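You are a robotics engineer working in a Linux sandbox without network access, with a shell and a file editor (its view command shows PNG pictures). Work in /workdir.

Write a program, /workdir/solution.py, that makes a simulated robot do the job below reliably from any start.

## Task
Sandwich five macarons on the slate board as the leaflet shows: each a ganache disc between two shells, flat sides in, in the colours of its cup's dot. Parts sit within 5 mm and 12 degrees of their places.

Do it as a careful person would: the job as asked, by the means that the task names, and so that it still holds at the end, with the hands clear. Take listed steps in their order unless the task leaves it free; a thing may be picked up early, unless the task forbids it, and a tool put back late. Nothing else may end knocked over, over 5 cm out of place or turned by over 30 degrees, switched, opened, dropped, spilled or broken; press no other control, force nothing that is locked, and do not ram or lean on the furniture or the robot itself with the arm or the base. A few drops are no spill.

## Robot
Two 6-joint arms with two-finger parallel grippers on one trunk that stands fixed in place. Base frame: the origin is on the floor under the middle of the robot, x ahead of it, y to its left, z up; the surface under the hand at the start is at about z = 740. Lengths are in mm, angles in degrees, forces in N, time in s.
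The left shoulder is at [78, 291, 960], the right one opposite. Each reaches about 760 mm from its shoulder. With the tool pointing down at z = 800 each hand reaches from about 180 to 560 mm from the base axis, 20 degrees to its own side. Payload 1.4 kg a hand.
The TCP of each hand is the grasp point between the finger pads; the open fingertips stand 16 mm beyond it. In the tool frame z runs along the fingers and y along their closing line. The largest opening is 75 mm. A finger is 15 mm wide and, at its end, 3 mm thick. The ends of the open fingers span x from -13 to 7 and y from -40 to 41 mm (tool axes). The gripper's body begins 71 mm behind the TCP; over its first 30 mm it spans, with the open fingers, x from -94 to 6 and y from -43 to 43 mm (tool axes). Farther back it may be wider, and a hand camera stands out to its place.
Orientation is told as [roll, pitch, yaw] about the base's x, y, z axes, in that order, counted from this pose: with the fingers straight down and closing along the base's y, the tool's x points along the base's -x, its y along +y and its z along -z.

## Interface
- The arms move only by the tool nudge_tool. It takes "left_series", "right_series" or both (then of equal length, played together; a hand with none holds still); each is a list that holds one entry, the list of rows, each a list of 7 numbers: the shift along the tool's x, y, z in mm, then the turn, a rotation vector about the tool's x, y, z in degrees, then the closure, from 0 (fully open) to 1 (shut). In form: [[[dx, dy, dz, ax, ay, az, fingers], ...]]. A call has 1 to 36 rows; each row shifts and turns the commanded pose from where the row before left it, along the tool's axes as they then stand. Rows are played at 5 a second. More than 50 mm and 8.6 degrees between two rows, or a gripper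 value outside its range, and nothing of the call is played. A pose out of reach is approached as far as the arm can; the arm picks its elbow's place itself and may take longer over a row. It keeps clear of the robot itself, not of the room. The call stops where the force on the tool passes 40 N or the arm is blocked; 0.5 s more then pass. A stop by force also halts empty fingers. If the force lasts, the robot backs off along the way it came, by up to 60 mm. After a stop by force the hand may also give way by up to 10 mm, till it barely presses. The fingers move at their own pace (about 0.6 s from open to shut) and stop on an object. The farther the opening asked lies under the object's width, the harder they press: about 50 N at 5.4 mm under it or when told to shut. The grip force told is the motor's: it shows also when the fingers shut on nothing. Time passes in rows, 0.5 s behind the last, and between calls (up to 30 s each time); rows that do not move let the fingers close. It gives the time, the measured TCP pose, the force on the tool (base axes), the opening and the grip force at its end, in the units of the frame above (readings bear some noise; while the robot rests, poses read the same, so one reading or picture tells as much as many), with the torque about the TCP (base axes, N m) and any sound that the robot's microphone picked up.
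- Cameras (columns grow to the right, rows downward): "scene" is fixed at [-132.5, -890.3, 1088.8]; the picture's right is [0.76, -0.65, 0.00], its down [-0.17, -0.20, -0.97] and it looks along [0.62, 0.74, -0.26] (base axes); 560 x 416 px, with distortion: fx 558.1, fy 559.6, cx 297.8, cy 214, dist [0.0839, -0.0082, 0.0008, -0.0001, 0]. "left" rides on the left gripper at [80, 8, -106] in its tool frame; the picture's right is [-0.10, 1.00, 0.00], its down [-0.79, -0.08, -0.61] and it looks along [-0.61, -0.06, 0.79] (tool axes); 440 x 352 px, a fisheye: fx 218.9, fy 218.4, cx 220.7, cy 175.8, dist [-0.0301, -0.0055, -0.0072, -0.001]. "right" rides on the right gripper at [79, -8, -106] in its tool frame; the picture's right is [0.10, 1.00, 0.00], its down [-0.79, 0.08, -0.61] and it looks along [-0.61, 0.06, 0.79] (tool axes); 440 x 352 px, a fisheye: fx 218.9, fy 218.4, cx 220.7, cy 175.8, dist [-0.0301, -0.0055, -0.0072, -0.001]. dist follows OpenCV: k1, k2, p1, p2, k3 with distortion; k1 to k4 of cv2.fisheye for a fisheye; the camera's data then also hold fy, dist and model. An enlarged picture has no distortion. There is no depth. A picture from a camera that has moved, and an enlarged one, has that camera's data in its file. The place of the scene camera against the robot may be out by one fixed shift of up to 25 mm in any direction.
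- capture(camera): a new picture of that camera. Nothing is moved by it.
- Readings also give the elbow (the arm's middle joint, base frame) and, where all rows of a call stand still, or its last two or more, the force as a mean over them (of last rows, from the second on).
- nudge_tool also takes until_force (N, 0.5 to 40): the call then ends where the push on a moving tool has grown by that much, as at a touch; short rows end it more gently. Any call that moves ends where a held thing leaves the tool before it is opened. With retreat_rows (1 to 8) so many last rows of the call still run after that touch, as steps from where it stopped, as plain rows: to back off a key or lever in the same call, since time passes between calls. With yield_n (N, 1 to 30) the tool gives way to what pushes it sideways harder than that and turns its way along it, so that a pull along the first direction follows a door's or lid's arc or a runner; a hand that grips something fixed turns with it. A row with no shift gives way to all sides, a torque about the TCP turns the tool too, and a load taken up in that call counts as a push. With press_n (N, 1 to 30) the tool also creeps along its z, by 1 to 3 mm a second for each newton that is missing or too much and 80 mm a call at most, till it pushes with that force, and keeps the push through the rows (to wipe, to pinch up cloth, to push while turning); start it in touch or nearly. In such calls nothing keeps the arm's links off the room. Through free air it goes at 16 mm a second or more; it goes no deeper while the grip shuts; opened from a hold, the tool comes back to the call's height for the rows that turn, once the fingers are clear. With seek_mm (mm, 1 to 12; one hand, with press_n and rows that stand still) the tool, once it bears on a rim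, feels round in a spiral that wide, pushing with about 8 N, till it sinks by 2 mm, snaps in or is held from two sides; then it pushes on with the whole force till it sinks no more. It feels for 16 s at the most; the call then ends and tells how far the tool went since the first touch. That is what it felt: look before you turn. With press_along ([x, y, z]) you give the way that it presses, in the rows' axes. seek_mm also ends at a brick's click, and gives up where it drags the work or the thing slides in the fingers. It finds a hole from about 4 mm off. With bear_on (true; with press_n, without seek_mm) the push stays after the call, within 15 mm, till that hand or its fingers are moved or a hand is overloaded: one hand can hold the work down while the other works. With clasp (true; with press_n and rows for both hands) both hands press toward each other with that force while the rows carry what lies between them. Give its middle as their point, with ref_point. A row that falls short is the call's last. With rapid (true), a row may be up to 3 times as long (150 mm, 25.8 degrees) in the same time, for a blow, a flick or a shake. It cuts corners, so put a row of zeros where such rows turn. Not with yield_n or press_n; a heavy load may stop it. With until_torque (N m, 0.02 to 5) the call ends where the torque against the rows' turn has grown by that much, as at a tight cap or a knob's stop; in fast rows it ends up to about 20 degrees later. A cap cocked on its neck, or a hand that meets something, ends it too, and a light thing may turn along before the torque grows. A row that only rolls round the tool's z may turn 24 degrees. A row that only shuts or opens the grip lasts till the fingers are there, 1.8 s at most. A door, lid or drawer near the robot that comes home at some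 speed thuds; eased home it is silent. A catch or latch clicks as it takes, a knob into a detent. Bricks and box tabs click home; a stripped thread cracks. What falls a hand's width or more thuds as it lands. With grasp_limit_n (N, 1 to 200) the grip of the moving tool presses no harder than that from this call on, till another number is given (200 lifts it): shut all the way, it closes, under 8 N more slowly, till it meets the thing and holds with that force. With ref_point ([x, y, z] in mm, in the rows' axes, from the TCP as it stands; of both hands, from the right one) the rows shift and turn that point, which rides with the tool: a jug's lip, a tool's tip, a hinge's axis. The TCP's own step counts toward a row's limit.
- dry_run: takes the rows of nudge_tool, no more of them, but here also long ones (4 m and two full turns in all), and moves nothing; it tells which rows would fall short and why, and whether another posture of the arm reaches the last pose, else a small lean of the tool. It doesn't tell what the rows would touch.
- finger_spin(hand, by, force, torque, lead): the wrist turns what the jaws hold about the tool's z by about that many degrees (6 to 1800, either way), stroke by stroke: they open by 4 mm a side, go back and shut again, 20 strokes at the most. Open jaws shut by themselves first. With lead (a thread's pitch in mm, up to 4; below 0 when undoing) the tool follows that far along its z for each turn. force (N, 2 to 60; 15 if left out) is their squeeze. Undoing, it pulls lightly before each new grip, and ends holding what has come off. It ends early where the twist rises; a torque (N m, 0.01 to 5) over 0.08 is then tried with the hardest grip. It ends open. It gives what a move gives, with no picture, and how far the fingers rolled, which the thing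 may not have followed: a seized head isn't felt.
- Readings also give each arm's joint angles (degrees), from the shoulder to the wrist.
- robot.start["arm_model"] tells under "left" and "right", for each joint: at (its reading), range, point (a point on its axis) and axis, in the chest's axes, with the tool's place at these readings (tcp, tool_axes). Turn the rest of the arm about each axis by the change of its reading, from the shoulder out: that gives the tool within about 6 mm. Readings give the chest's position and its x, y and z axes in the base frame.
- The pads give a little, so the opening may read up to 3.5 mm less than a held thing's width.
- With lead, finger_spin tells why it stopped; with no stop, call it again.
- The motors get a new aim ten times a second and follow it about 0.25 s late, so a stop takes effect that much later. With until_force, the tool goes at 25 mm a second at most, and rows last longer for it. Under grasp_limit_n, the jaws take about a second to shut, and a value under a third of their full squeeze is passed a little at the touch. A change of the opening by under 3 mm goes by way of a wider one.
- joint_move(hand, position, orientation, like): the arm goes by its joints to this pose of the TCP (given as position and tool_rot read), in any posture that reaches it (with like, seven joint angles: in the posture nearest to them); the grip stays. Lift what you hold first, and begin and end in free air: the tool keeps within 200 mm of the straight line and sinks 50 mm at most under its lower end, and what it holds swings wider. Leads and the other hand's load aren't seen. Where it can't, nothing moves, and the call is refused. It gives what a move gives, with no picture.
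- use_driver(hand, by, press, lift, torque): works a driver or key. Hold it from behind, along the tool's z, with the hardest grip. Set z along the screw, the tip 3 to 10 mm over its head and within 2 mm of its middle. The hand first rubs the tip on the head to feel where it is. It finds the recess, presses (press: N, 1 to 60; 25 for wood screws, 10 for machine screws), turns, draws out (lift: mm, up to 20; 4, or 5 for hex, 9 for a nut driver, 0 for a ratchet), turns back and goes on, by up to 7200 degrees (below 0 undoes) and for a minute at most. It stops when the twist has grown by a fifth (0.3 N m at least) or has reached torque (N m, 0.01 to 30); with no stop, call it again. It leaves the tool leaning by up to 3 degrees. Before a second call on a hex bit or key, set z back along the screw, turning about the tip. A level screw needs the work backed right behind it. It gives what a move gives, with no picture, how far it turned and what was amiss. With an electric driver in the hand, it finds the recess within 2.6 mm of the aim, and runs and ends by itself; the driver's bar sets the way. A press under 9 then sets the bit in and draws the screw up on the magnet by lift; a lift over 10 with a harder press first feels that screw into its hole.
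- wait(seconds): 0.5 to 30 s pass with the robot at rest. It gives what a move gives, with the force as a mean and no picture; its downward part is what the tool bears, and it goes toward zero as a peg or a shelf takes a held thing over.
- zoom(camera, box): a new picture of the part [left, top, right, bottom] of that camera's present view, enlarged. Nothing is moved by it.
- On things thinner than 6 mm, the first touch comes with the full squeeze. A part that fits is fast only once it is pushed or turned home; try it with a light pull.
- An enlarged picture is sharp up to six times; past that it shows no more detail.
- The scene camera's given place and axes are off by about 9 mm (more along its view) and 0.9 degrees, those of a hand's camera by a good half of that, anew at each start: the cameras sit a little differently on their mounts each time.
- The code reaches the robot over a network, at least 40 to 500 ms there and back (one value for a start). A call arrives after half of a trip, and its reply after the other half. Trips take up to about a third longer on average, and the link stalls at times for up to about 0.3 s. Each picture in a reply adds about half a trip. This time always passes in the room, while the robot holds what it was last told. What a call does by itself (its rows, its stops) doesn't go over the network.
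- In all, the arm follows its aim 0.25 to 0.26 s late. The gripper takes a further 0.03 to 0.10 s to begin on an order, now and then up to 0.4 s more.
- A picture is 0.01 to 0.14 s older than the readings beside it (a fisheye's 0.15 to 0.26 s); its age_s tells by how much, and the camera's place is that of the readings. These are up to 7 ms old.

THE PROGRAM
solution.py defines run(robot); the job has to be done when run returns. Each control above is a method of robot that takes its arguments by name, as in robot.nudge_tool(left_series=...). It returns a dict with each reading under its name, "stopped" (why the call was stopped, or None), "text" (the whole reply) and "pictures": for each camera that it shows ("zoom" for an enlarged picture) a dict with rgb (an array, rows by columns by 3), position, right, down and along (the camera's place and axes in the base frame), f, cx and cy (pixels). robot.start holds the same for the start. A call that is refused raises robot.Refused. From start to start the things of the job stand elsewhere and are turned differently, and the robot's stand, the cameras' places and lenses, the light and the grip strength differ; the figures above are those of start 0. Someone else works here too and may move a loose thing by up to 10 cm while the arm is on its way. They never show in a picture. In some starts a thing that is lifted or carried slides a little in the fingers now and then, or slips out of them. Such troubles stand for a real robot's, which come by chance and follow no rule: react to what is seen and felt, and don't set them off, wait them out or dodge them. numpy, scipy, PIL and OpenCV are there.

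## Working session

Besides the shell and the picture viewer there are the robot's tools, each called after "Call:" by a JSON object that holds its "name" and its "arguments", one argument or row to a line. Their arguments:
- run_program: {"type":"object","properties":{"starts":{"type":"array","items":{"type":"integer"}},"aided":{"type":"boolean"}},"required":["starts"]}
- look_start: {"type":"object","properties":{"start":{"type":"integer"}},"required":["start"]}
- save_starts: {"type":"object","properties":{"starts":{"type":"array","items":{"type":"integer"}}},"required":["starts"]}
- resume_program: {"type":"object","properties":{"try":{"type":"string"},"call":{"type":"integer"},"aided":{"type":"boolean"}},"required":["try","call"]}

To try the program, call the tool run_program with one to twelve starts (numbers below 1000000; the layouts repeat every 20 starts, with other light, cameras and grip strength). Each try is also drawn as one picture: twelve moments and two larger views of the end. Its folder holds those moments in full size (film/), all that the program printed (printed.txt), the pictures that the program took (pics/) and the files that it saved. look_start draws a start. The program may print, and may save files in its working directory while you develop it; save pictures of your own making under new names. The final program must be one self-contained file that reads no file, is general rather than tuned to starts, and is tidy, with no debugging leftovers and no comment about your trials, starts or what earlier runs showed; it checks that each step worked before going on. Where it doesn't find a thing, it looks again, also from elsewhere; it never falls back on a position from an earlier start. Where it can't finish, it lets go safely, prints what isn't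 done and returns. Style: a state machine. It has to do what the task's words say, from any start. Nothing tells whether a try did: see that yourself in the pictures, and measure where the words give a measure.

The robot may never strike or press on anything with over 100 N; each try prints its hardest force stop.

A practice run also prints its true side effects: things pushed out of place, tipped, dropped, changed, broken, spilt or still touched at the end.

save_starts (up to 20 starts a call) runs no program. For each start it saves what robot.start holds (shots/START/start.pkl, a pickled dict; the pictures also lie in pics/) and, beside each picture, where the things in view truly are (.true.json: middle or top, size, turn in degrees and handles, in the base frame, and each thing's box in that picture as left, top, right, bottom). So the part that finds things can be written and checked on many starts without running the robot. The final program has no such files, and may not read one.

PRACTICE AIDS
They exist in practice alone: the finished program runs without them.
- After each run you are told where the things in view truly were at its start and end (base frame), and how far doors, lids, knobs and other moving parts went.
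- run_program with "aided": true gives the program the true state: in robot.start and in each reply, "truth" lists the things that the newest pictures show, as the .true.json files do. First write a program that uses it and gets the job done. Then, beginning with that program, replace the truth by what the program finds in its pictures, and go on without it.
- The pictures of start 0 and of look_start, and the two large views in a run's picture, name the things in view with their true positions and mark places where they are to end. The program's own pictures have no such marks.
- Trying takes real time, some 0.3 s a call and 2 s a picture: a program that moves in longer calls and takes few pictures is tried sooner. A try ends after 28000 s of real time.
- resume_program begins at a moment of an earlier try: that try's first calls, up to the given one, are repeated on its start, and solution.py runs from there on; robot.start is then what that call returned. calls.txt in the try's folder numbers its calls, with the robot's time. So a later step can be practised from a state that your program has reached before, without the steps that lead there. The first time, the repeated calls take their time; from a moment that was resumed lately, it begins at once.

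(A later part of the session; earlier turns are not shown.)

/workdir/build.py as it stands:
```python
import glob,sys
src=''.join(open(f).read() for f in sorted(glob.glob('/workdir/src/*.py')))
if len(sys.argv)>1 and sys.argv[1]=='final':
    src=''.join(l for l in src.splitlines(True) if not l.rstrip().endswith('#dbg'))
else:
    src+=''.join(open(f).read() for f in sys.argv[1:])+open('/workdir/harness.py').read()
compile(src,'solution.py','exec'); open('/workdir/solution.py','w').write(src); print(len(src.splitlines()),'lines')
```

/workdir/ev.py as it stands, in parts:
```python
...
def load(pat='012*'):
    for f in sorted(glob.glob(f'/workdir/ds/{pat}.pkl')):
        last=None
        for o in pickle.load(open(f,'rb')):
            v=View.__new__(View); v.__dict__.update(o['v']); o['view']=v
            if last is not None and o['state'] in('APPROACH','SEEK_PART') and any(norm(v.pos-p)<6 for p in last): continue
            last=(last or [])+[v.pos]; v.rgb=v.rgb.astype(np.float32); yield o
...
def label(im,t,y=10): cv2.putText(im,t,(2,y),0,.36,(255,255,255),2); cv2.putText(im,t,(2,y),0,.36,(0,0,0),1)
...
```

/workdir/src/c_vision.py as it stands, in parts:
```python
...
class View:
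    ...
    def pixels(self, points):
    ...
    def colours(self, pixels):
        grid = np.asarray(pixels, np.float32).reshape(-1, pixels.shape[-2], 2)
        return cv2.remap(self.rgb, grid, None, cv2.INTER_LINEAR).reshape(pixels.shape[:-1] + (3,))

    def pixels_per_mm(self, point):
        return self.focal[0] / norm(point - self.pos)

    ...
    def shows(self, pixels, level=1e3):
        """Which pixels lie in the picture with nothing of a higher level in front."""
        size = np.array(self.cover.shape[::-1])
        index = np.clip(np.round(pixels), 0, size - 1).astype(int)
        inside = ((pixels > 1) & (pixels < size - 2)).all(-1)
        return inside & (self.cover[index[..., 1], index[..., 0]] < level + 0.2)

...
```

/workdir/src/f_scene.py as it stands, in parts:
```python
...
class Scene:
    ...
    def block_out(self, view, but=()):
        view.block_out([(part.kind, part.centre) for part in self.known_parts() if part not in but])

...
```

Call:
{"name": "run_program", "arguments": {
  "starts": [100,101,102,103,104,105,106,107,108,109,110,111]
}}

```text
start 100: the program ran to its end; ended at 612 s after 450 calls; force stops 0; side effects: none; picture: runs/021_start100/film.png
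truly, at the start (base frame, mm): slate board middle [382.0, -237.0, 749.0], turned -107.0 degrees; green shell middle [515.0, 89.0, 749.0], turned 85.0 degrees; chocolate ganache disc middle [464.0, -582.0, 748.0], turned -105.0 degrees; green shell middle [522.0, 156.0, 749.0], turned -95.0 degrees; yellow shell middle [315.0, 108.0, 749.0], turned 85.0 degrees; mango ganache disc middle [401.0, -505.0, 748.0], turned -103.0 degrees; yellow shell middle [322.0, 175.0, 749.0], turned -95.0 degrees; purple shell middle [449.0, 95.0, 749.0], turned 85.0 degrees; vanilla ganache disc middle [400.0, -564.0, 748.0], turned -105.0 degrees; purple shell middle [455.0, 163.0, 749.0], turned -95.0 degrees; brown shell middle [582.0, 82.0, 749.0], turned 85.0 degrees; caramel ganache disc middle [546.0, -535.0, 748.0], turned -105.0 degrees; brown shell middle [588.0, 150.0, 749.0], turned -95.0 degrees; blue shell middle [382.0, 101.0, 749.0], turned 85.0 degrees; raspberry ganache disc middle [481.0, -518.0, 748.0], turned -105.0 degrees; blue shell middle [388.0, 169.0, 749.0], turned -95.0 degrees
truly, at the end (base frame, mm): slate board middle [382.0, -237.0, 749.0], turned -107.0 degrees; green shell middle [433.0, -115.0, 759.0], turned 91.0 degrees; chocolate ganache disc middle [432.0, -115.0, 768.0], turned -44.0 degrees; green shell middle [434.0, -115.0, 778.0], turned -126.0 degrees; yellow shell middle [414.0, -178.0, 759.0], turned 45.0 degrees; mango ganache disc middle [414.0, -178.0, 768.0], turned -54.0 degrees; yellow shell middle [416.0, -178.0, 778.0], turned -147.0 degrees; purple shell middle [395.0, -241.0, 759.0], turned 50.0 degrees; vanilla ganache disc middle [396.0, -240.0, 768.0], turned -59.0 degrees; purple shell middle [396.0, -241.0,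 778.0], turned -162.0 degrees; brown shell middle [376.0, -304.0, 759.0], turned 69.0 degrees; caramel ganache disc middle [378.0, -304.0, 768.0], turned -80.0 degrees; brown shell middle [378.0, -304.0, 778.0], turned -179.0 degrees; blue shell middle [356.0, -368.0, 759.0], turned 20.0 degrees; raspberry ganache disc middle [357.0, -368.0, 768.0], turned -91.0 degrees; blue shell middle [357.0, -368.0, 778.0], turned -164.0 degrees

start 101: the program ran to its end; ended at 584 s after 422 calls; force stops 0; side effects: none; picture: runs/021_start101/film.png
truly, at the start (base frame, mm): slate board middle [413.0, -183.0, 749.0], turned -91.0 degrees; green shell middle [479.0, 106.0, 749.0], turned 86.0 degrees; chocolate ganache disc middle [409.0, -584.0, 748.0], turned 179.0 degrees; green shell middle [484.0, 174.0, 749.0], turned -94.0 degrees; yellow shell middle [279.0, 121.0, 749.0], turned 86.0 degrees; mango ganache disc middle [361.0, -506.0, 748.0], turned -97.0 degrees; yellow shell middle [284.0, 189.0, 749.0], turned -94.0 degrees; purple shell middle [412.0, 111.0, 749.0], turned 86.0 degrees; vanilla ganache disc middle [353.0, -571.0, 748.0], turned -97.0 degrees; purple shell middle [417.0, 179.0, 749.0], turned -94.0 degrees; brown shell middle [546.0, 102.0, 749.0], turned 86.0 degrees; caramel ganache disc middle [494.0, -523.0, 748.0], turned -97.0 degrees; brown shell middle [551.0, 169.0, 749.0], turned -94.0 degrees; blue shell middle [346.0, 116.0, 749.0], turned 86.0 degrees; raspberry ganache disc middle [428.0, -515.0, 748.0], turned -97.0 degrees; blue shell middle [350.0, 184.0, 749.0], turned -94.0 degrees
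truly, at the end (base frame, mm): slate board middle [413.0, -183.0, 749.0], turned -91.0 degrees; green shell middle [427.0, -51.0, 759.0], turned 66.0 degrees; chocolate ganache disc middle [428.0, -50.0, 768.0], turned -108.0 degrees; green shell middle [427.0, -52.0, 778.0], turned -118.0 degrees; yellow shell middle [427.0, -117.0, 759.0], turned 50.0 degrees; mango ganache disc middle [428.0, -116.0, 768.0], turned -37.0 degrees; yellow shell middle [426.0, -117.0, 778.0], turned -134.0 degrees; purple shell middle [426.0, -183.0, 759.0], turned 54.0 degrees; vanilla ganache disc middle [427.0, -183.0, 768.0], turned -38.0 degrees; purple shell middle [426.0, -183.0, 778.0], turned -146.0 degrees; brown shell middle [425.0, -249.0, 759.0], turned 36.0 degrees; caramel ganache disc middle [426.0, -250.0, 768.0], turned -62.0 degrees; brown shell middle [428.0, -249.0, 778.0], turned -159.0 degrees; blue shell middle [425.0, -315.0, 759.0], turned 29.0 degrees; raspberry ganache disc middle [427.0, -316.0, 768.0], turned -70.0 degrees; blue shell middle [424.0, -315.0, 778.0], turned -155.0 degrees

start 102: the program ran to its end; ended at 707 s after 503 calls; force stops 0; side effects: none; picture: runs/021_start102/film.png
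truly, at the start (base frame, mm): slate board middle [472.0, -213.0, 749.0], turned -85.0 degrees; green shell middle [522.0, 91.0, 749.0], turned 81.0 degrees; chocolate ganache disc middle [480.0, -574.0, 748.0], turned -91.0 degrees; green shell middle [533.0, 158.0, 749.0], turned -99.0 degrees; yellow shell middle [324.0, 122.0, 749.0], turned 81.0 degrees; mango ganache disc middle [414.0, -507.0, 748.0], turned -91.0 degrees; yellow shell middle [334.0, 189.0, 749.0], turned -99.0 degrees; purple shell middle [456.0, 101.0, 749.0], turned 81.0 degrees; vanilla ganache disc middle [413.0, -573.0, 748.0], turned -91.0 degrees; purple shell middle [467.0, 168.0, 749.0], turned -99.0 degrees; brown shell middle [588.0, 80.0, 749.0], turned 81.0 degrees; caramel ganache disc middle [548.0, -509.0, 748.0], turned -91.0 degrees; brown shell middle [599.0, 147.0, 749.0], turned -99.0 degrees; blue shell middle [390.0, 111.0, 749.0], turned 81.0 degrees; raspberry ganache disc middle [474.0, -489.0, 748.0], turned 115.0 degrees; blue shell middle [400.0, 179.0, 749.0], turned -99.0 degrees
truly, at the end (base frame, mm): slate board middle [472.0, -213.0, 749.0], turned -85.0 degrees; green shell middle [474.0, -80.0, 759.0], turned 63.0 degrees; chocolate ganache disc middle [477.0, -80.0, 768.0], turned -30.0 degrees; green shell middle [475.0, -81.0, 778.0], turned -117.0 degrees; yellow shell middle [479.0, -146.0, 759.0], turned 43.0 degrees; mango ganache disc middle [479.0, -146.0, 768.0], turned -41.0 degrees; yellow shell middle [481.0, -147.0, 778.0], turned -142.0 degrees; purple shell middle [485.0, -211.0, 759.0], turned 49.0 degrees; vanilla ganache disc middle [487.0, -212.0, 768.0], turned -43.0 degrees; purple shell middle [487.0, -210.0, 778.0], turned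 -161.0 degrees; brown shell middle [491.0, -277.0, 759.0], turned 16.0 degrees; caramel ganache disc middle [493.0, -278.0, 768.0], turned -65.0 degrees; brown shell middle [493.0, -277.0, 778.0], turned -172.0 degrees; blue shell middle [497.0, -343.0, 759.0], turned 25.0 degrees; raspberry ganache disc middle [496.0, -343.0, 768.0], turned 135.0 degrees; blue shell middle [497.0, -343.0, 778.0], turned -176.0 degrees

start 103: the program ran to its end; ended at 797 s after 522 calls; force stops 0; side effects: none; picture: runs/021_start103/film.png
truly, at the start (base frame, mm): slate board middle [432.0, -184.0, 749.0], turned 83.0 degrees; green shell middle [617.0, 113.0, 749.0], turned 99.0 degrees; chocolate ganache disc middle [448.0, -533.0, 748.0], turned -101.0 degrees; green shell middle [606.0, 181.0, 749.0], turned -81.0 degrees; yellow shell middle [418.0, 83.0, 749.0], turned 99.0 degrees; mango ganache disc middle [394.0, -456.0, 748.0], turned -101.0 degrees; yellow shell middle [408.0, 150.0, 749.0], turned -81.0 degrees; purple shell middle [551.0, 103.0, 749.0], turned 99.0 degrees; vanilla ganache disc middle [382.0, -521.0, 748.0], turned -101.0 degrees; purple shell middle [540.0, 170.0, 749.0], turned -81.0 degrees; brown shell middle [683.0, 123.0, 749.0], turned 99.0 degrees; caramel ganache disc middle [526.0, -480.0, 748.0], turned -101.0 degrees; brown shell middle [673.0, 191.0, 749.0], turned -81.0 degrees; blue shell middle [484.0, 93.0, 749.0], turned 99.0 degrees; raspberry ganache disc middle [467.0, -479.0, 748.0], turned 78.0 degrees; blue shell middle [459.0, 170.0, 749.0], turned 96.0 degrees
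truly, at the end (base frame, mm): slate board middle [432.0, -184.0, 749.0], turned 83.0 degrees; green shell middle [404.0, -314.0, 759.0], turned 70.0 degrees; chocolate ganache disc middle [406.0, -315.0, 768.0], turned -72.0 degrees; green shell middle [404.0, -315.0, 778.0], turned -123.0 degrees; yellow shell middle [411.0, -248.0, 759.0], turned 61.0 degrees; mango ganache disc middle [411.0, -250.0, 768.0], turned -69.0 degrees; yellow shell middle [410.0, -250.0, 778.0], turned -125.0 degrees; purple shell middle [419.0, -182.0, 759.0], turned 81.0 degrees; vanilla ganache disc middle [422.0, -182.0, 768.0], turned -49.0 degrees; purple shell middle [418.0, -183.0, 778.0], turned -95.0 degrees; brown shell middle [427.0, -117.0, 759.0], turned 66.0 degrees; caramel ganache disc middle [427.0, -118.0, 768.0], turned -54.0 degrees; brown shell middle [427.0, -118.0, 778.0], turned -121.0 degrees; blue shell middle [434.0, -52.0, 759.0], turned 88.0 degrees; raspberry ganache disc middle [433.0, -52.0, 768.0], turned 134.0 degrees; blue shell middle [433.0, -52.0, 778.0], turned 70.0 degrees

start 104: the program ran to its end; ended at 709 s after 485 calls; force stops 0; side effects: none; picture: runs/021_start104/film.png
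truly, at the start (base frame, mm): slate board middle [379.0, -137.0, 749.0], turned -83.0 degrees; green shell middle [494.0, 132.0, 749.0], turned 90.0 degrees; chocolate ganache disc middle [405.0, -545.0, 748.0], turned -82.0 degrees; green shell middle [492.0, 217.0, 749.0], turned 25.0 degrees; yellow shell middle [293.0, 132.0, 749.0], turned 90.0 degrees; mango ganache disc middle [329.0, -489.0, 748.0], turned -82.0 degrees; yellow shell middle [293.0, 200.0, 749.0], turned -90.0 degrees; purple shell middle [427.0, 132.0, 749.0], turned 90.0 degrees; vanilla ganache disc middle [339.0, -554.0, 748.0], turned -82.0 degrees; purple shell middle [427.0, 200.0, 749.0], turned -90.0 degrees; brown shell middle [561.0, 132.0, 749.0], turned 90.0 degrees; caramel ganache disc middle [462.0, -470.0, 748.0], turned -82.0 degrees; brown shell middle [561.0, 200.0, 749.0], turned -90.0 degrees; blue shell middle [360.0, 132.0, 749.0], turned 90.0 degrees; raspberry ganache disc middle [396.0, -479.0, 748.0], turned -82.0 degrees; blue shell middle [360.0, 200.0, 749.0], turned -90.0 degrees
truly, at the end (base frame, mm): slate board middle [379.0, -137.0, 749.0], turned -83.0 degrees; green shell middle [375.0, -5.0, 759.0], turned 98.0 degrees; chocolate ganache disc middle [377.0, -4.0, 768.0], turned -2.0 degrees; green shell middle [512.0, 210.0, 749.0], turned 11.0 degrees; yellow shell middle [383.0, -70.0, 759.0], turned 64.0 degrees; mango ganache disc middle [383.0, -69.0, 768.0], turned -11.0 degrees; yellow shell middle [383.0, -71.0, 778.0], turned -104.0 degrees; purple shell middle [392.0, -135.0, 759.0], turned 61.0 degrees; vanilla ganache disc middle [394.0, -134.0, 768.0], turned -12.0 degrees; purple shell middle [391.0, -134.0, 778.0], turned -130.0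 degrees; brown shell middle [400.0, -201.0, 759.0], turned 26.0 degrees; caramel ganache disc middle [399.0, -200.0, 768.0], turned -42.0 degrees; brown shell middle [401.0, -201.0, 778.0], turned -165.0 degrees; blue shell middle [409.0, -266.0, 759.0], turned 39.0 degrees; raspberry ganache disc middle [410.0, -267.0, 768.0], turned -49.0 degrees; blue shell middle [408.0, -268.0, 778.0], turned -147.0 degrees
Not done: the green upper shell is not in its place; the green upper shell could not be brought there.

start 105: the program ran to its end; ended at 652 s after 420 calls; force stops 0; side effects: none; picture: runs/021_start105/film.png
truly, at the start (base frame, mm): slate board middle [342.0, -207.0, 749.0], turned -91.0 degrees; green shell middle [483.0, 93.0, 749.0], turned 89.0 degrees; chocolate ganache disc middle [357.0, -599.0, 748.0], turned -84.0 degrees; green shell middle [484.0, 161.0, 749.0], turned -91.0 degrees; yellow shell middle [282.0, 98.0, 749.0], turned 89.0 degrees; mango ganache disc middle [283.0, -541.0, 748.0], turned -84.0 degrees; yellow shell middle [284.0, 166.0, 749.0], turned -91.0 degrees; purple shell middle [416.0, 95.0, 749.0], turned 89.0 degrees; vanilla ganache disc middle [290.0, -606.0, 748.0], turned -84.0 degrees; purple shell middle [417.0, 163.0, 749.0], turned -91.0 degrees; brown shell middle [550.0, 92.0, 749.0], turned 89.0 degrees; caramel ganache disc middle [432.0, -507.0, 748.0], turned -20.0 degrees; brown shell middle [551.0, 160.0, 749.0], turned -91.0 degrees; blue shell middle [349.0, 96.0, 749.0], turned 89.0 degrees; raspberry ganache disc middle [350.0, -533.0, 748.0], turned -84.0 degrees; blue shell middle [350.0, 164.0, 749.0], turned -91.0 degrees
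truly, at the end (base frame, mm): slate board middle [342.0, -207.0, 749.0], turned -91.0 degrees; green shell middle [357.0, -75.0, 759.0], turned 32.0 degrees; chocolate ganache disc middle [355.0, -75.0, 768.0], turned 0.0 degrees; green shell middle [359.0, -75.0, 778.0], turned -126.0 degrees; yellow shell middle [356.0, -141.0, 759.0], turned 53.0 degrees; mango ganache disc middle [358.0, -139.0, 768.0], turned 8.0 degrees; yellow shell middle [358.0, -140.0, 778.0], turned -129.0 degrees; purple shell middle [355.0, -207.0, 759.0], turned 57.0 degrees; purple shell middle [355.0, -208.0, 778.0], turned -126.0 degrees; brown shell middle [354.0, -273.0, 759.0], turned 76.0 degrees; caramel ganache disc middle [354.0, -274.0, 768.0], turned 14.0 degrees; brown shell middle [353.0, -272.0, 778.0], turned -130.0 degrees; blue shell middle [353.0, -339.0, 759.0], turned 26.0 degrees; raspberry ganache disc middle [353.0, -339.0, 768.0], turned -52.0 degrees; blue shell middle [354.0, -341.0, 778.0], turned -158.0 degrees; folded t-shirt middle [98.0, 535.0, 771.0], turned -89.0 degrees

start 106: the program ran to its end; ended at 577 s after 410 calls; force stops 0; side effects: none; picture: runs/021_start106/film.png
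truly, at the start (base frame, mm): slate board middle [322.0, -170.0, 749.0], turned 106.0 degrees; green shell middle [547.0, 88.0, 749.0], turned 94.0 degrees; chocolate ganache disc middle [421.0, -598.0, 748.0], turned -91.0 degrees; green shell middle [543.0, 156.0, 749.0], turned -86.0 degrees; yellow shell middle [347.0, 75.0, 749.0], turned 94.0 degrees; mango ganache disc middle [356.0, -530.0, 748.0], turned -91.0 degrees; yellow shell middle [342.0, 143.0, 749.0], turned -86.0 degrees; purple shell middle [481.0, 84.0, 749.0], turned 94.0 degrees; vanilla ganache disc middle [354.0, -596.0, 748.0], turned -91.0 degrees; purple shell middle [476.0, 152.0, 749.0], turned -86.0 degrees; brown shell middle [614.0, 93.0, 749.0], turned 94.0 degrees; caramel ganache disc middle [486.0, -523.0, 748.0], turned 11.0 degrees; brown shell middle [610.0, 161.0, 749.0], turned -86.0 degrees; blue shell middle [414.0, 79.0, 749.0], turned 94.0 degrees; raspberry ganache disc middle [429.0, -523.0, 748.0], turned 90.0 degrees; blue shell middle [409.0, 147.0, 749.0], turned -86.0 degrees
truly, at the end (base frame, mm): slate board middle [322.0, -170.0, 749.0], turned 106.0 degrees; green shell middle [347.0, -300.0, 759.0], turned 23.0 degrees; chocolate ganache disc middle [346.0, -300.0, 768.0], turned -50.0 degrees; green shell middle [347.0, -300.0, 778.0], turned -152.0 degrees; yellow shell middle [328.0, -237.0, 759.0], turned 71.0 degrees; mango ganache disc middle [329.0, -237.0, 768.0], turned -38.0 degrees; yellow shell middle [331.0, -236.0, 778.0], turned -130.0 degrees; purple shell middle [310.0, -173.0, 759.0], turned 28.0 degrees; vanilla ganache disc middle [311.0, -172.0, 768.0], turned 0.0 degrees; purple shell middle [310.0, -172.0, 778.0], turned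 -130.0 degrees; brown shell middle [292.0, -110.0, 759.0], turned 37.0 degrees; caramel ganache disc middle [293.0, -110.0, 768.0], turned 81.0 degrees; brown shell middle [292.0, -110.0, 778.0], turned -150.0 degrees; blue shell middle [273.0, -46.0, 759.0], turned 51.0 degrees; raspberry ganache disc middle [274.0, -46.0, 768.0], turned -170.0 degrees; blue shell middle [275.0, -47.0, 778.0], turned -139.0 degrees

start 107: the program ran to its end; ended at 557 s after 405 calls; force stops 0; side effects: none; picture: runs/021_start107/film.png
truly, at the start (base frame, mm): slate board middle [418.0, -240.0, 749.0], turned -82.0 degrees; green shell middle [519.0, 92.0, 749.0], turned 92.0 degrees; chocolate ganache disc middle [468.0, -567.0, 748.0], turned -78.0 degrees; green shell middle [516.0, 160.0, 749.0], turned -88.0 degrees; yellow shell middle [318.0, 84.0, 749.0], turned 92.0 degrees; mango ganache disc middle [389.0, -516.0, 748.0], turned -78.0 degrees; yellow shell middle [315.0, 152.0, 749.0], turned -88.0 degrees; purple shell middle [452.0, 90.0, 749.0], turned 92.0 degrees; vanilla ganache disc middle [403.0, -580.0, 748.0], turned -78.0 degrees; purple shell middle [449.0, 158.0, 749.0], turned -88.0 degrees; brown shell middle [586.0, 95.0, 749.0], turned 92.0 degrees; caramel ganache disc middle [521.0, -488.0, 748.0], turned -78.0 degrees; brown shell middle [583.0, 163.0, 749.0], turned -88.0 degrees; blue shell middle [385.0, 87.0, 749.0], turned 92.0 degrees; raspberry ganache disc middle [455.0, -502.0, 748.0], turned -78.0 degrees; blue shell middle [382.0, 155.0, 749.0], turned -88.0 degrees
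truly, at the end (base frame, mm): slate board middle [418.0, -240.0, 749.0], turned -82.0 degrees; green shell middle [412.0, -107.0, 759.0], turned 98.0 degrees; chocolate ganache disc middle [413.0, -107.0, 768.0], turned -18.0 degrees; green shell middle [413.0, -107.0, 778.0], turned -171.0 degrees; yellow shell middle [422.0, -173.0, 759.0], turned 64.0 degrees; mango ganache disc middle [421.0, -173.0, 768.0], turned -27.0 degrees; yellow shell middle [423.0, -172.0, 778.0], turned -129.0 degrees; purple shell middle [431.0, -238.0, 759.0], turned 55.0 degrees; vanilla ganache disc middle [434.0, -238.0, 768.0], turned -30.0 degrees; purple shell middle [431.0, -238.0, 778.0], turned -154.0 degrees; brown shell middle [440.0, -303.0, 759.0], turned 2.0 degrees; caramel ganache disc middle [440.0, -305.0, 768.0], turned -57.0 degrees; brown shell middle [440.0, -304.0, 778.0], turned 176.0 degrees; blue shell middle [450.0, -369.0, 759.0], turned 34.0 degrees; raspberry ganache disc middle [448.0, -369.0, 769.0], turned -62.0 degrees; blue shell middle [449.0, -368.0, 778.0], turned -150.0 degrees

start 108: the program ran to its end; ended at 562 s after 412 calls; force stops 0; side effects: none; picture: runs/021_start108/film.png
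truly, at the start (base frame, mm): slate board middle [312.0, -147.0, 749.0], turned -71.0 degrees; green shell middle [467.0, 145.0, 749.0], turned 83.0 degrees; chocolate ganache disc middle [297.0, -542.0, 748.0], turned -90.0 degrees; green shell middle [476.0, 212.0, 749.0], turned -97.0 degrees; yellow shell middle [268.0, 170.0, 749.0], turned 83.0 degrees; mango ganache disc middle [228.0, -490.0, 748.0], turned -94.0 degrees; yellow shell middle [276.0, 237.0, 749.0], turned -97.0 degrees; purple shell middle [401.0, 153.0, 749.0], turned 83.0 degrees; vanilla ganache disc middle [230.0, -542.0, 748.0], turned -90.0 degrees; purple shell middle [409.0, 221.0, 749.0], turned -97.0 degrees; brown shell middle [534.0, 136.0, 749.0], turned 83.0 degrees; caramel ganache disc middle [364.0, -476.0, 748.0], turned -90.0 degrees; brown shell middle [542.0, 204.0, 749.0], turned -97.0 degrees; blue shell middle [334.0, 161.0, 749.0], turned 83.0 degrees; raspberry ganache disc middle [297.0, -476.0, 748.0], turned -90.0 degrees; blue shell middle [343.0, 229.0, 749.0], turned -97.0 degrees
truly, at the end (base frame, mm): slate board middle [312.0, -147.0, 749.0], turned -71.0 degrees; green shell middle [282.0, -17.0, 759.0], turned 20.0 degrees; chocolate ganache disc middle [282.0, -17.0, 768.0], turned 6.0 degrees; green shell middle [284.0, -18.0, 778.0], turned -140.0 degrees; yellow shell middle [303.0, -80.0, 759.0], turned 58.0 degrees; mango ganache disc middle [303.0, -81.0, 768.0], turned 54.0 degrees; yellow shell middle [304.0, -82.0, 778.0], turned -106.0 degrees; purple shell middle [324.0, -144.0, 759.0], turned 47.0 degrees; vanilla ganache disc middle [325.0, -143.0, 768.0], turned 24.0 degrees; purple shell middle [326.0, -142.0, 778.0], turned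 -143.0 degrees; brown shell middle [346.0, -206.0, 759.0], turned 26.0 degrees; caramel ganache disc middle [346.0, -206.0, 768.0], turned -42.0 degrees; brown shell middle [345.0, -205.0, 778.0], turned -162.0 degrees; blue shell middle [367.0, -268.0, 759.0], turned 29.0 degrees; raspberry ganache disc middle [367.0, -269.0, 768.0], turned -48.0 degrees; blue shell middle [366.0, -268.0, 778.0], turned -163.0 degrees

start 109: the program ran to its end; ended at 835 s after 525 calls; force stops 0; side effects: none; picture: runs/021_start109/film.png
truly, at the start (base frame, mm): slate board middle [433.0, -241.0, 749.0], turned -106.0 degrees; green shell middle [583.0, 113.0, 749.0], turned 86.0 degrees; chocolate ganache disc middle [544.0, -563.0, 748.0], turned -88.0 degrees; green shell middle [588.0, 181.0, 749.0], turned -94.0 degrees; yellow shell middle [383.0, 128.0, 749.0], turned 86.0 degrees; mango ganache disc middle [475.0, -499.0, 748.0], turned -88.0 degrees; yellow shell middle [388.0, 196.0, 749.0], turned -94.0 degrees; purple shell middle [516.0, 118.0, 749.0], turned 86.0 degrees; vanilla ganache disc middle [477.0, -565.0, 748.0], turned -88.0 degrees; purple shell middle [521.0, 186.0, 749.0], turned -94.0 degrees; brown shell middle [650.0, 108.0, 749.0], turned 86.0 degrees; caramel ganache disc middle [608.0, -495.0, 748.0], turned -88.0 degrees; brown shell middle [655.0, 176.0, 749.0], turned -94.0 degrees; blue shell middle [449.0, 123.0, 749.0], turned 86.0 degrees; raspberry ganache disc middle [542.0, -497.0, 748.0], turned -88.0 degrees; blue shell middle [454.0, 191.0, 749.0], turned -94.0 degrees
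truly, at the end (base frame, mm): slate board middle [433.0, -241.0, 749.0], turned -106.0 degrees; green shell middle [481.0, -117.0, 759.0], turned 32.0 degrees; chocolate ganache disc middle [483.0, -116.0, 768.0], turned -36.0 degrees; green shell middle [482.0, -117.0, 778.0], turned -138.0 degrees; yellow shell middle [464.0, -181.0, 759.0], turned 50.0 degrees; mango ganache disc middle [464.0, -179.0, 768.0], turned -46.0 degrees; yellow shell middle [466.0, -181.0, 778.0], turned -141.0 degrees; purple shell middle [446.0, -244.0, 759.0], turned 34.0 degrees; vanilla ganache disc middle [447.0, -244.0, 768.0], turned -48.0 degrees; purple shell middle [447.0, -245.0, 778.0], turned -153.0 degrees; brown shell middle [428.0, -307.0, 759.0], turned 36.0 degrees; caramel ganache disc middle [428.0, -307.0, 768.0], turned -70.0 degrees; brown shell middle [427.0, -308.0, 778.0], turned -166.0 degrees; blue shell middle [411.0, -371.0, 759.0], turned 28.0 degrees; raspberry ganache disc middle [410.0, -371.0, 768.0], turned -77.0 degrees; blue shell middle [410.0, -372.0, 778.0], turned -171.0 degrees

start 110: the program ran to its end; ended at 623 s after 428 calls; force stops 0; side effects: none; picture: runs/021_start110/film.png
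truly, at the start (base frame, mm): slate board middle [415.0, -121.0, 749.0], turned -94.0 degrees; green shell middle [524.0, 194.0, 749.0], turned 81.0 degrees; chocolate ganache disc middle [401.0, -490.0, 748.0], turned -83.0 degrees; green shell middle [535.0, 261.0, 749.0], turned -99.0 degrees; yellow shell middle [326.0, 226.0, 749.0], turned 81.0 degrees; mango ganache disc middle [326.0, -432.0, 748.0], turned -83.0 degrees; yellow shell middle [336.0, 293.0, 749.0], turned -99.0 degrees; purple shell middle [458.0, 205.0, 749.0], turned 81.0 degrees; vanilla ganache disc middle [334.0, -498.0, 748.0], turned -83.0 degrees; purple shell middle [469.0, 272.0, 749.0], turned -99.0 degrees; brown shell middle [590.0, 184.0, 749.0], turned 81.0 degrees; caramel ganache disc middle [459.0, -416.0, 748.0], turned -83.0 degrees; brown shell middle [601.0, 251.0, 749.0], turned -99.0 degrees; blue shell middle [392.0, 215.0, 749.0], turned 81.0 degrees; raspberry ganache disc middle [393.0, -424.0, 748.0], turned -83.0 degrees; blue shell middle [402.0, 282.0, 749.0], turned -99.0 degrees
truly, at the end (base frame, mm): slate board middle [415.0, -121.0, 749.0], turned -94.0 degrees; green shell middle [438.0, 10.0, 759.0], turned 26.0 degrees; chocolate ganache disc middle [438.0, 11.0, 768.0], turned -14.0 degrees; green shell middle [439.0, 10.0, 778.0], turned -132.0 degrees; yellow shell middle [433.0, -56.0, 759.0], turned 53.0 degrees; mango ganache disc middle [433.0, -55.0, 768.0], turned -23.0 degrees; yellow shell middle [434.0, -57.0, 778.0], turned -142.0 degrees; purple shell middle [429.0, -121.0, 759.0], turned 46.0 degrees; vanilla ganache disc middle [430.0, -121.0, 768.0], turned -20.0 degrees; purple shell middle [429.0, -122.0, 778.0], turned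 -144.0 degrees; brown shell middle [424.0, -188.0, 759.0], turned 76.0 degrees; caramel ganache disc middle [425.0, -188.0, 768.0], turned -49.0 degrees; brown shell middle [423.0, -188.0, 778.0], turned -172.0 degrees; blue shell middle [419.0, -254.0, 759.0], turned 22.0 degrees; raspberry ganache disc middle [419.0, -254.0, 768.0], turned -55.0 degrees; blue shell middle [419.0, -252.0, 778.0], turned -169.0 degrees

start 111: the program ran to its end; ended at 627 s after 435 calls; force stops 0; side effects: none; picture: runs/021_start111/film.png
truly, at the start (base frame, mm): slate board middle [387.0, -198.0, 749.0], turned -78.0 degrees; green shell middle [478.0, 139.0, 749.0], turned 81.0 degrees; chocolate ganache disc middle [468.0, -533.0, 748.0], turned -84.0 degrees; green shell middle [488.0, 207.0, 749.0], turned -99.0 degrees; yellow shell middle [279.0, 171.0, 749.0], turned 81.0 degrees; mango ganache disc middle [377.0, -467.0, 748.0], turned -111.0 degrees; yellow shell middle [275.0, 248.0, 749.0], turned 57.0 degrees; purple shell middle [412.0, 150.0, 749.0], turned 81.0 degrees; vanilla ganache disc middle [403.0, -558.0, 748.0], turned -27.0 degrees; purple shell middle [422.0, 217.0, 749.0], turned -99.0 degrees; brown shell middle [544.0, 129.0, 749.0], turned 81.0 degrees; caramel ganache disc middle [527.0, -460.0, 748.0], turned -84.0 degrees; brown shell middle [555.0, 196.0, 749.0], turned -99.0 degrees; blue shell middle [345.0, 160.0, 749.0], turned 81.0 degrees; raspberry ganache disc middle [461.0, -467.0, 748.0], turned -84.0 degrees; blue shell middle [356.0, 228.0, 749.0], turned -99.0 degrees
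truly, at the end (base frame, mm): slate board middle [387.0, -198.0, 749.0], turned -78.0 degrees; green shell middle [373.0, -66.0, 759.0], turned 53.0 degrees; chocolate ganache disc middle [375.0, -66.0, 768.0], turned -21.0 degrees; green shell middle [372.0, -67.0, 778.0], turned -136.0 degrees; yellow shell middle [386.0, -131.0, 759.0], turned 44.0 degrees; mango ganache disc middle [386.0, -131.0, 768.0], turned -58.0 degrees; yellow shell middle [386.0, -131.0, 778.0], turned 62.0 degrees; purple shell middle [399.0, -195.0, 759.0], turned 48.0 degrees; purple shell middle [399.0, -196.0, 778.0], turned -148.0 degrees; brown shell middle [413.0, -260.0, 759.0], turned -7.0 degrees; caramel ganache disc middle [413.0, -260.0, 768.0], turned -60.0 degrees; brown shell middle [413.0, -261.0, 778.0], turned 156.0 degrees; blue shell middle [427.0, -325.0, 759.0], turned 21.0 degrees; raspberry ganache disc middle [427.0, -325.0, 768.0], turned -65.0 degrees; blue shell middle [425.0, -325.0, 778.0], turned 148.0 degrees; folded t-shirt middle [148.0, 585.0, 771.0], turned -89.0 degrees
```

View /workdir/runs/021_start104/film.png

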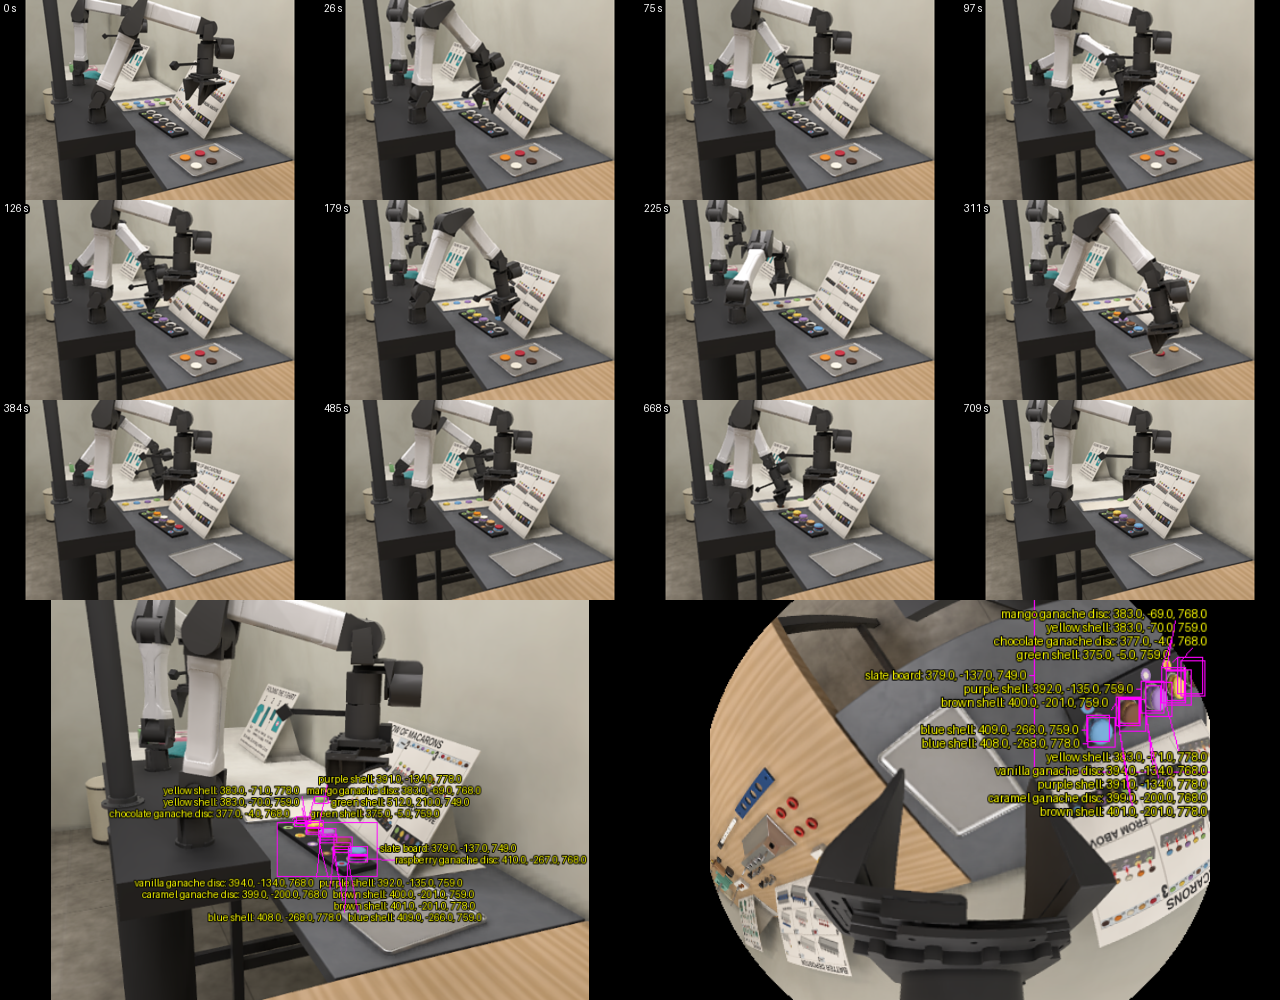

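```bash
cd /workdir && ls runs/021_start104 runs/021_start104/pics | head -20; ls runs/021_start104/pics | wc -l; sed -n '300,306p' runs/021_start104/calls.txt | cut -c1-300
```

```text
runs/021_start104:
calls.txt
film
film.png
pics
printed.txt
solution.py

runs/021_start104/pics:
000_left.json
000_left.png
000_right.json
000_right.png
000_scene.json
000_scene.png
004_right.json
004_right.png
005_zoom.json
005_zoom.png
007_right.json
324
300 411.5 s nudge_tool
301 411.8 s capture
302 414.7 s nudge_tool
303 414.8 s zoom
304 417.2 s nudge_tool
305 417.3 s zoom
306 419.2 s nudge_tool
```

```bash
cd /workdir && awk '$2>370 && $2<520 {printf "%s:%s:%s ", $1,$2,substr($4,1,1)}' runs/021_start104/calls.txt; echo; ls runs/021_start104/pics | grep png | awk -F_ '$1>260 && $1<360' | tr '\n' ' '; cat runs/021_start104/pics/303_zoom.json; cat pics.py
```

```text
273:370.6:n 274:371.6:n 275:372.7:n 276:372.8:z 277:374.3:n 278:375.7:n 279:375.8:z 280:380.2:n 281:384.1:n 282:384.2:z 283:386.1:n 284:386.2:z 285:387.6:n 286:388.7:n 287:390.7:n 288:392.0:n 289:393.5:n 290:394.8:n 291:394.9:c 292:397.9:n 293:398.0:z 294:399.9:n 295:400.0:z 296:401.4:n 297:402.6:n 298:408.4:n 299:410.1:n 300:411.5:n 301:411.8:c 302:414.7:n 303:414.8:z 304:417.2:n 305:417.3:z 306:419.2:n 307:420.2:n 308:426.1:n 309:428.0:n 310:429.3:n 311:429.5:c 312:433.0:n 313:433.1:z 314:434.9:n 315:435.0:z 316:436.6:n 317:437.7:n 318:443.5:n 319:445.3:n 320:446.6:n 321:446.7:c 322:450.0:n 323:450.1:z 324:451.9:n 325:452.1:z 326:453.8:n 327:454.9:n 328:460.7:n 329:462.6:n 330:463.8:n 331:464.0:c 332:466.9:n 333:467.0:z 334:468.9:n 335:469.0:z 336:470.5:n 337:471.6:n 338:472.9:n 339:478.7:n 340:480.9:n 341:482.1:n 342:482.3:c 343:485.3:n 344:485.4:z 345:487.3:n 346:487.4:z 347:488.9:n 348:489.9:n 349:495.8:n 350:497.8:n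 351:499.0:n 352:499.2:c 353:502.8:n 354:502.9:z 355:504.7:n 356:504.9:z 357:506.3:n 358:507.4:n 359:513.2:n 360:515.0:n 361:516.3:n 362:516.4:c 363:519.6:n 364:519.9:z 
261_zoom.png 265_zoom.png 268_zoom.png 272_zoom.png 276_zoom.png 278_zoom.png 280_zoom.png 286_zoom.png 289_zoom.png 293_zoom.png 296_zoom.png 298_zoom.png 300_zoom.png 307_zoom.png 309_zoom.png 313_zoom.png 316_zoom.png 320_zoom.png 322_zoom.png 329_left.png 331_zoom.png 333_zoom.png 340_left.png 342_zoom.png 344_zoom.png 350_left.png 353_zoom.png 355_zoom.png from lib import *
def picno(run,state,pat):
    st=None; o=[]
    for l in open(f'runs/{run}/log.txt'):
        if l.startswith('=='): st=l.split()
        elif l.startswith(' pic') and st[1]==state and pat in ' '.join(st[2:]): o.append(int(l.split()[1]))
    return o
def image(R,n): return list(R[n][2]['pictures'].values())[0]['rgb']
if __name__=='__main__':
    ims=[]; C={}
    for a in sys.argv[1:]:
        run,state,pat,i=a.split(':'); run=run.replace('_','_start'); R=C.setdefault(run,None) or records(run); C[run]=R
        n=picno(run,state,pat)[int(i)]; im=image(R,n)[...,::-1].copy(); print(a,n,im.shape)
        im=cv2.resize(im,(440,352),interpolation=cv2.INTER_AREA); cv2.putText(im,f'{a} {n}',(3,14),0,.45,(0,255,255),1); ims.append(im)
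    while len(ims)%3: ims.append(0*ims[0])
    cv2.imwrite('v/a.png',np.vstack([np.hstack(ims[i:i+3]) for i in range(0,len(ims),3)]))cat: runs/021_start104/pics/303_zoom.json: No such file or directory
```

```bash
cd /workdir && cat > pf.py <<'EOF'
# montage of the saved pictures of a run: run from to [cols]
import sys,glob,os,cv2,numpy as np
run,a,b=sys.argv[1].replace('_','_start'),int(sys.argv[2]),int(sys.argv[3]); cols=int(sys.argv[4]) if len(sys.argv)>4 else 3
ims=[]; w=1320//cols
for f in sorted(glob.glob(f'runs/{run}/pics/*.png')):
    n=int(os.path.basename(f).split('_')[0])
    if a<=n<=b:
        im=cv2.resize(cv2.imread(f),(w,int(w*.8)),interpolation=cv2.INTER_AREA); cv2.putText(im,os.path.basename(f),(3,14),0,.45,(0,255,255),1); ims.append(im)
while len(ims)%cols: ims.append(0*ims[0])
cv2.imwrite('v/a.png',np.vstack([np.hstack(ims[i:i+cols]) for i in range(0,len(ims),cols)]))
EOF
python3 pf.py 021_104 320 366; ls runs/021_start104/pics | grep png | awk -F_ '$1>318 && $1<470' | tr '\n' ' '
```

```text
320_zoom.png 322_zoom.png 329_left.png 331_zoom.png 333_zoom.png 340_left.png 342_zoom.png 344_zoom.png 350_left.png 353_zoom.png 355_zoom.png 361_left.png 363_zoom.png 365_zoom.png 372_left.png 374_zoom.png 376_zoom.png 383_left.png 386_zoom.png 388_zoom.png 394_left.png 396_zoom.png 398_zoom.png 405_left.png 407_zoom.png 409_zoom.png 415_left.png 417_zoom.png 419_zoom.png 426_left.png 428_zoom.png 430_zoom.png 436_zoom.png 439_zoom.png 442_zoom.png 445_zoom.png 447_zoom.png 449_zoom.png 456_zoom.png 458_zoom.png 460_zoom.png 464_zoom.png 467_zoom.png 469_zoom.png 
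```

View /workdir/v/a.png

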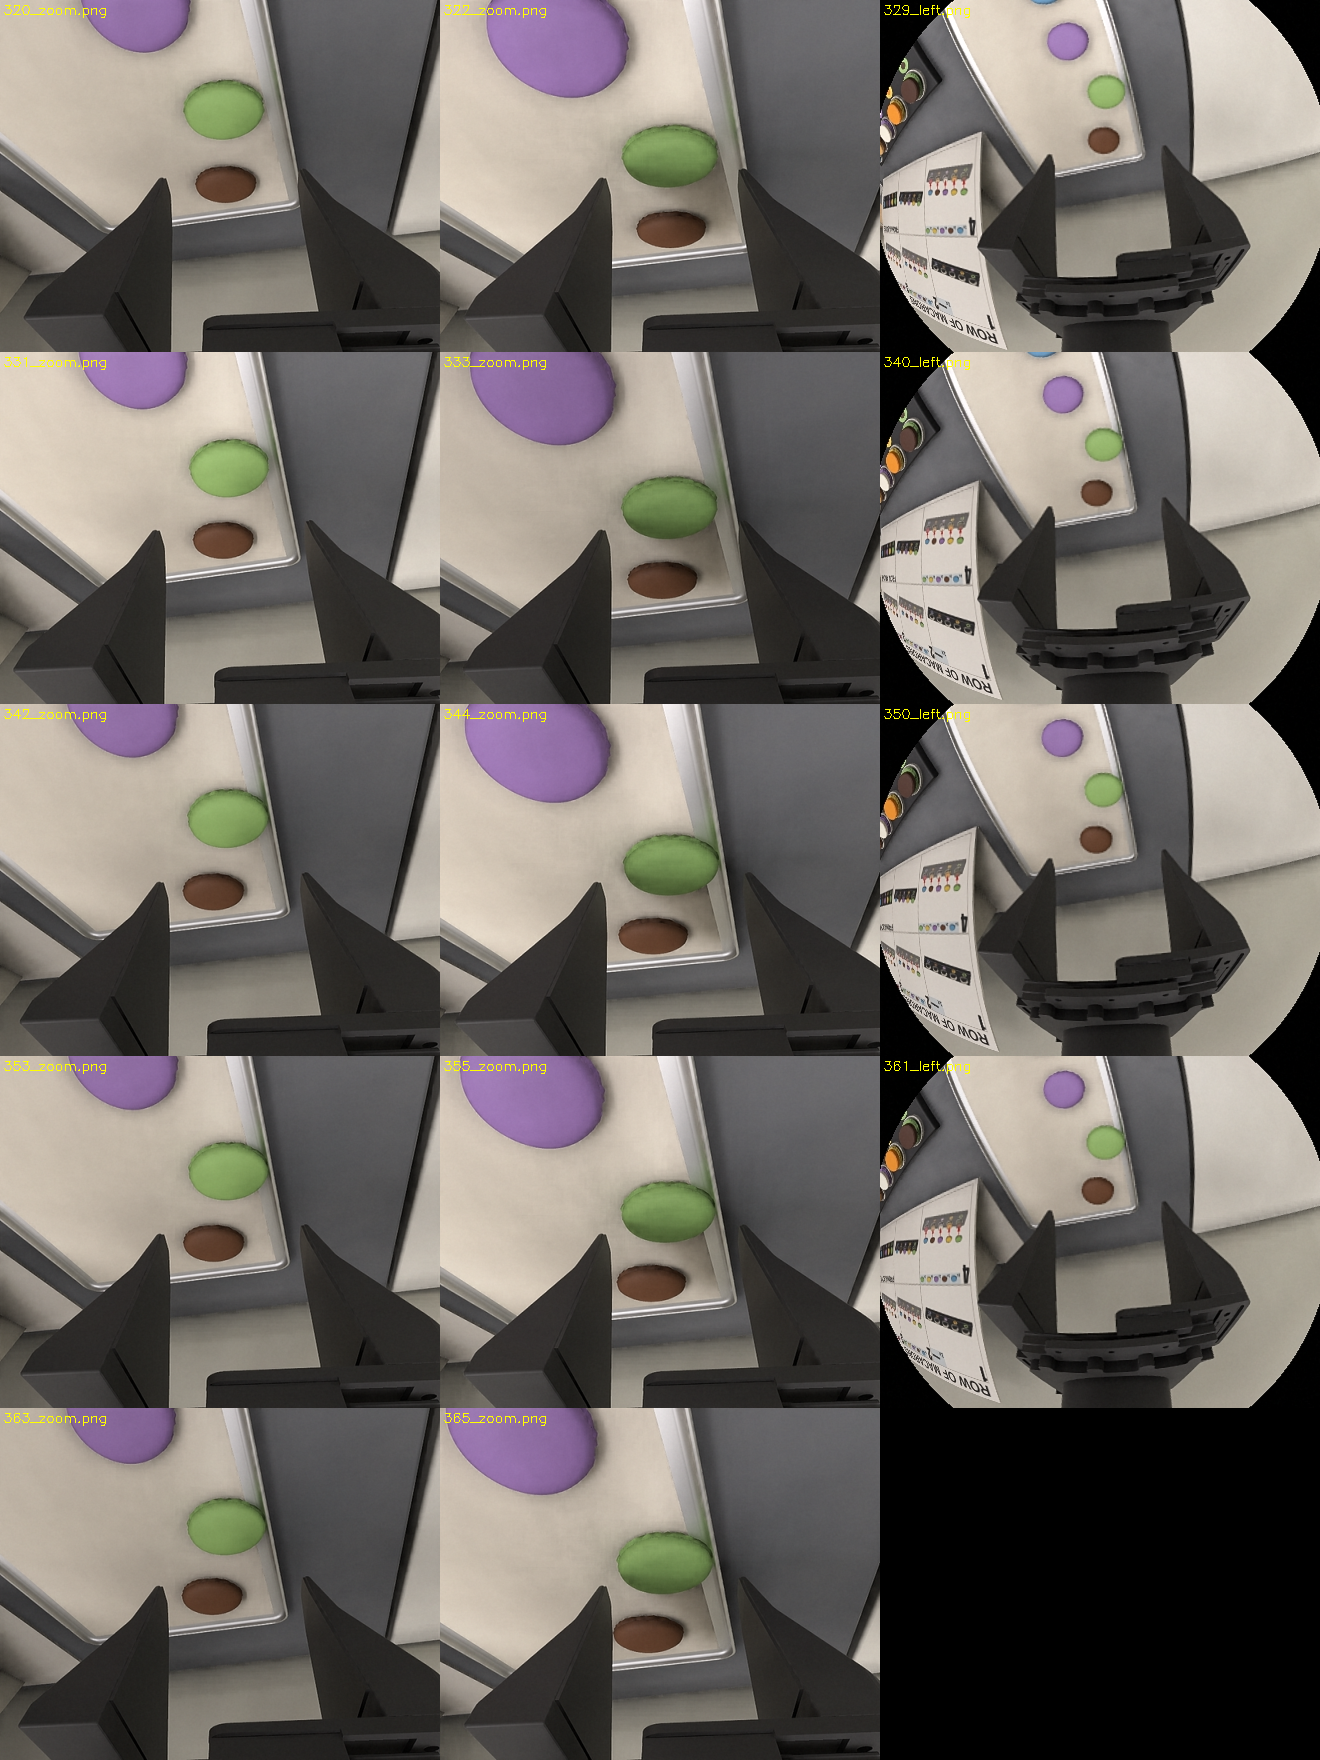

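```bash
cd /workdir && cat > t68.py <<'EOF'
from ev import *
O=[o for o in load('020_start24') if o['state'] in('APPROACH','SEEK_PART','CHECK')]
c=[c for k,n,c,t in O[0]['T'] if n=='green' and k=='upper'][0]; print(c)
V=[o for o in O if o['view'].fisheye is None and o['view'].pixels_per_mm(c)>1.5]
ims=[]
for o in V:
    v=o['view']; v.block_out()
    if not v.shows(v.pixels(c+[[0,32,0],[0,0,0]])).all(): continue
    xs,ys=np.arange(-30,30,.25),np.arange(-5,55,.25); col=[]
    for z in(744,750,756):
        P=np.stack(np.broadcast_arrays(c[0]+xs[None,:],c[1]+ys[::-1,None],z),-1); im=v.colours(v.pixels(P))[...,::-1].astype(np.uint8).copy()
        for y in(20,30,40): cv2.line(im,(0,int((55-y)*4)),(14,int((55-y)*4)),(0,0,255),1)
        label(im,'%d z%d cam %s'%(o['n'],z,(v.pos-c).round())); col.append(im)
    ims.append(np.vstack(col))
print(len(ims)); cv2.imwrite('v/a.png',np.hstack(ims[:6]))
EOF
python3 t68.py
```

```text
[498.09 203.92 749.  ]
6
```

View /workdir/v/a.png

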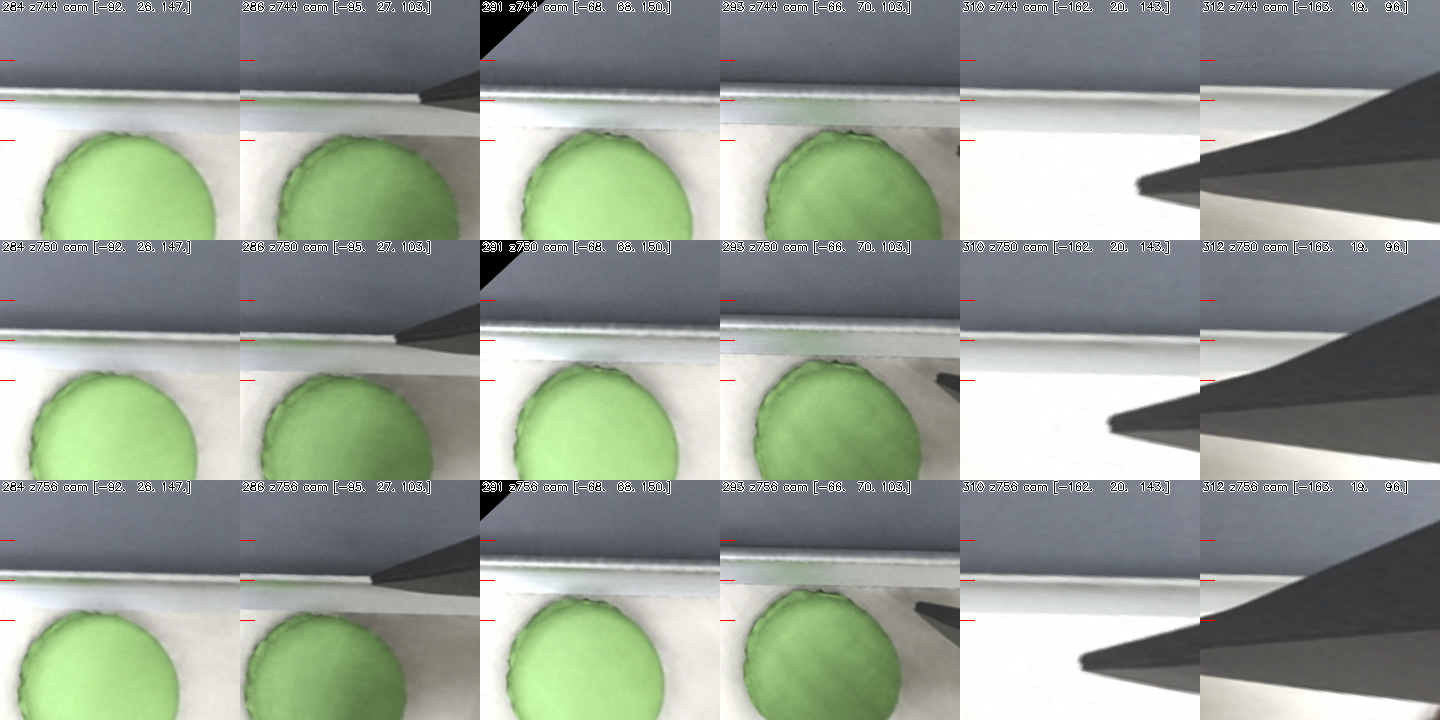

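```bash
cd /workdir && python3 build.py
```

```text
1900 lines
```

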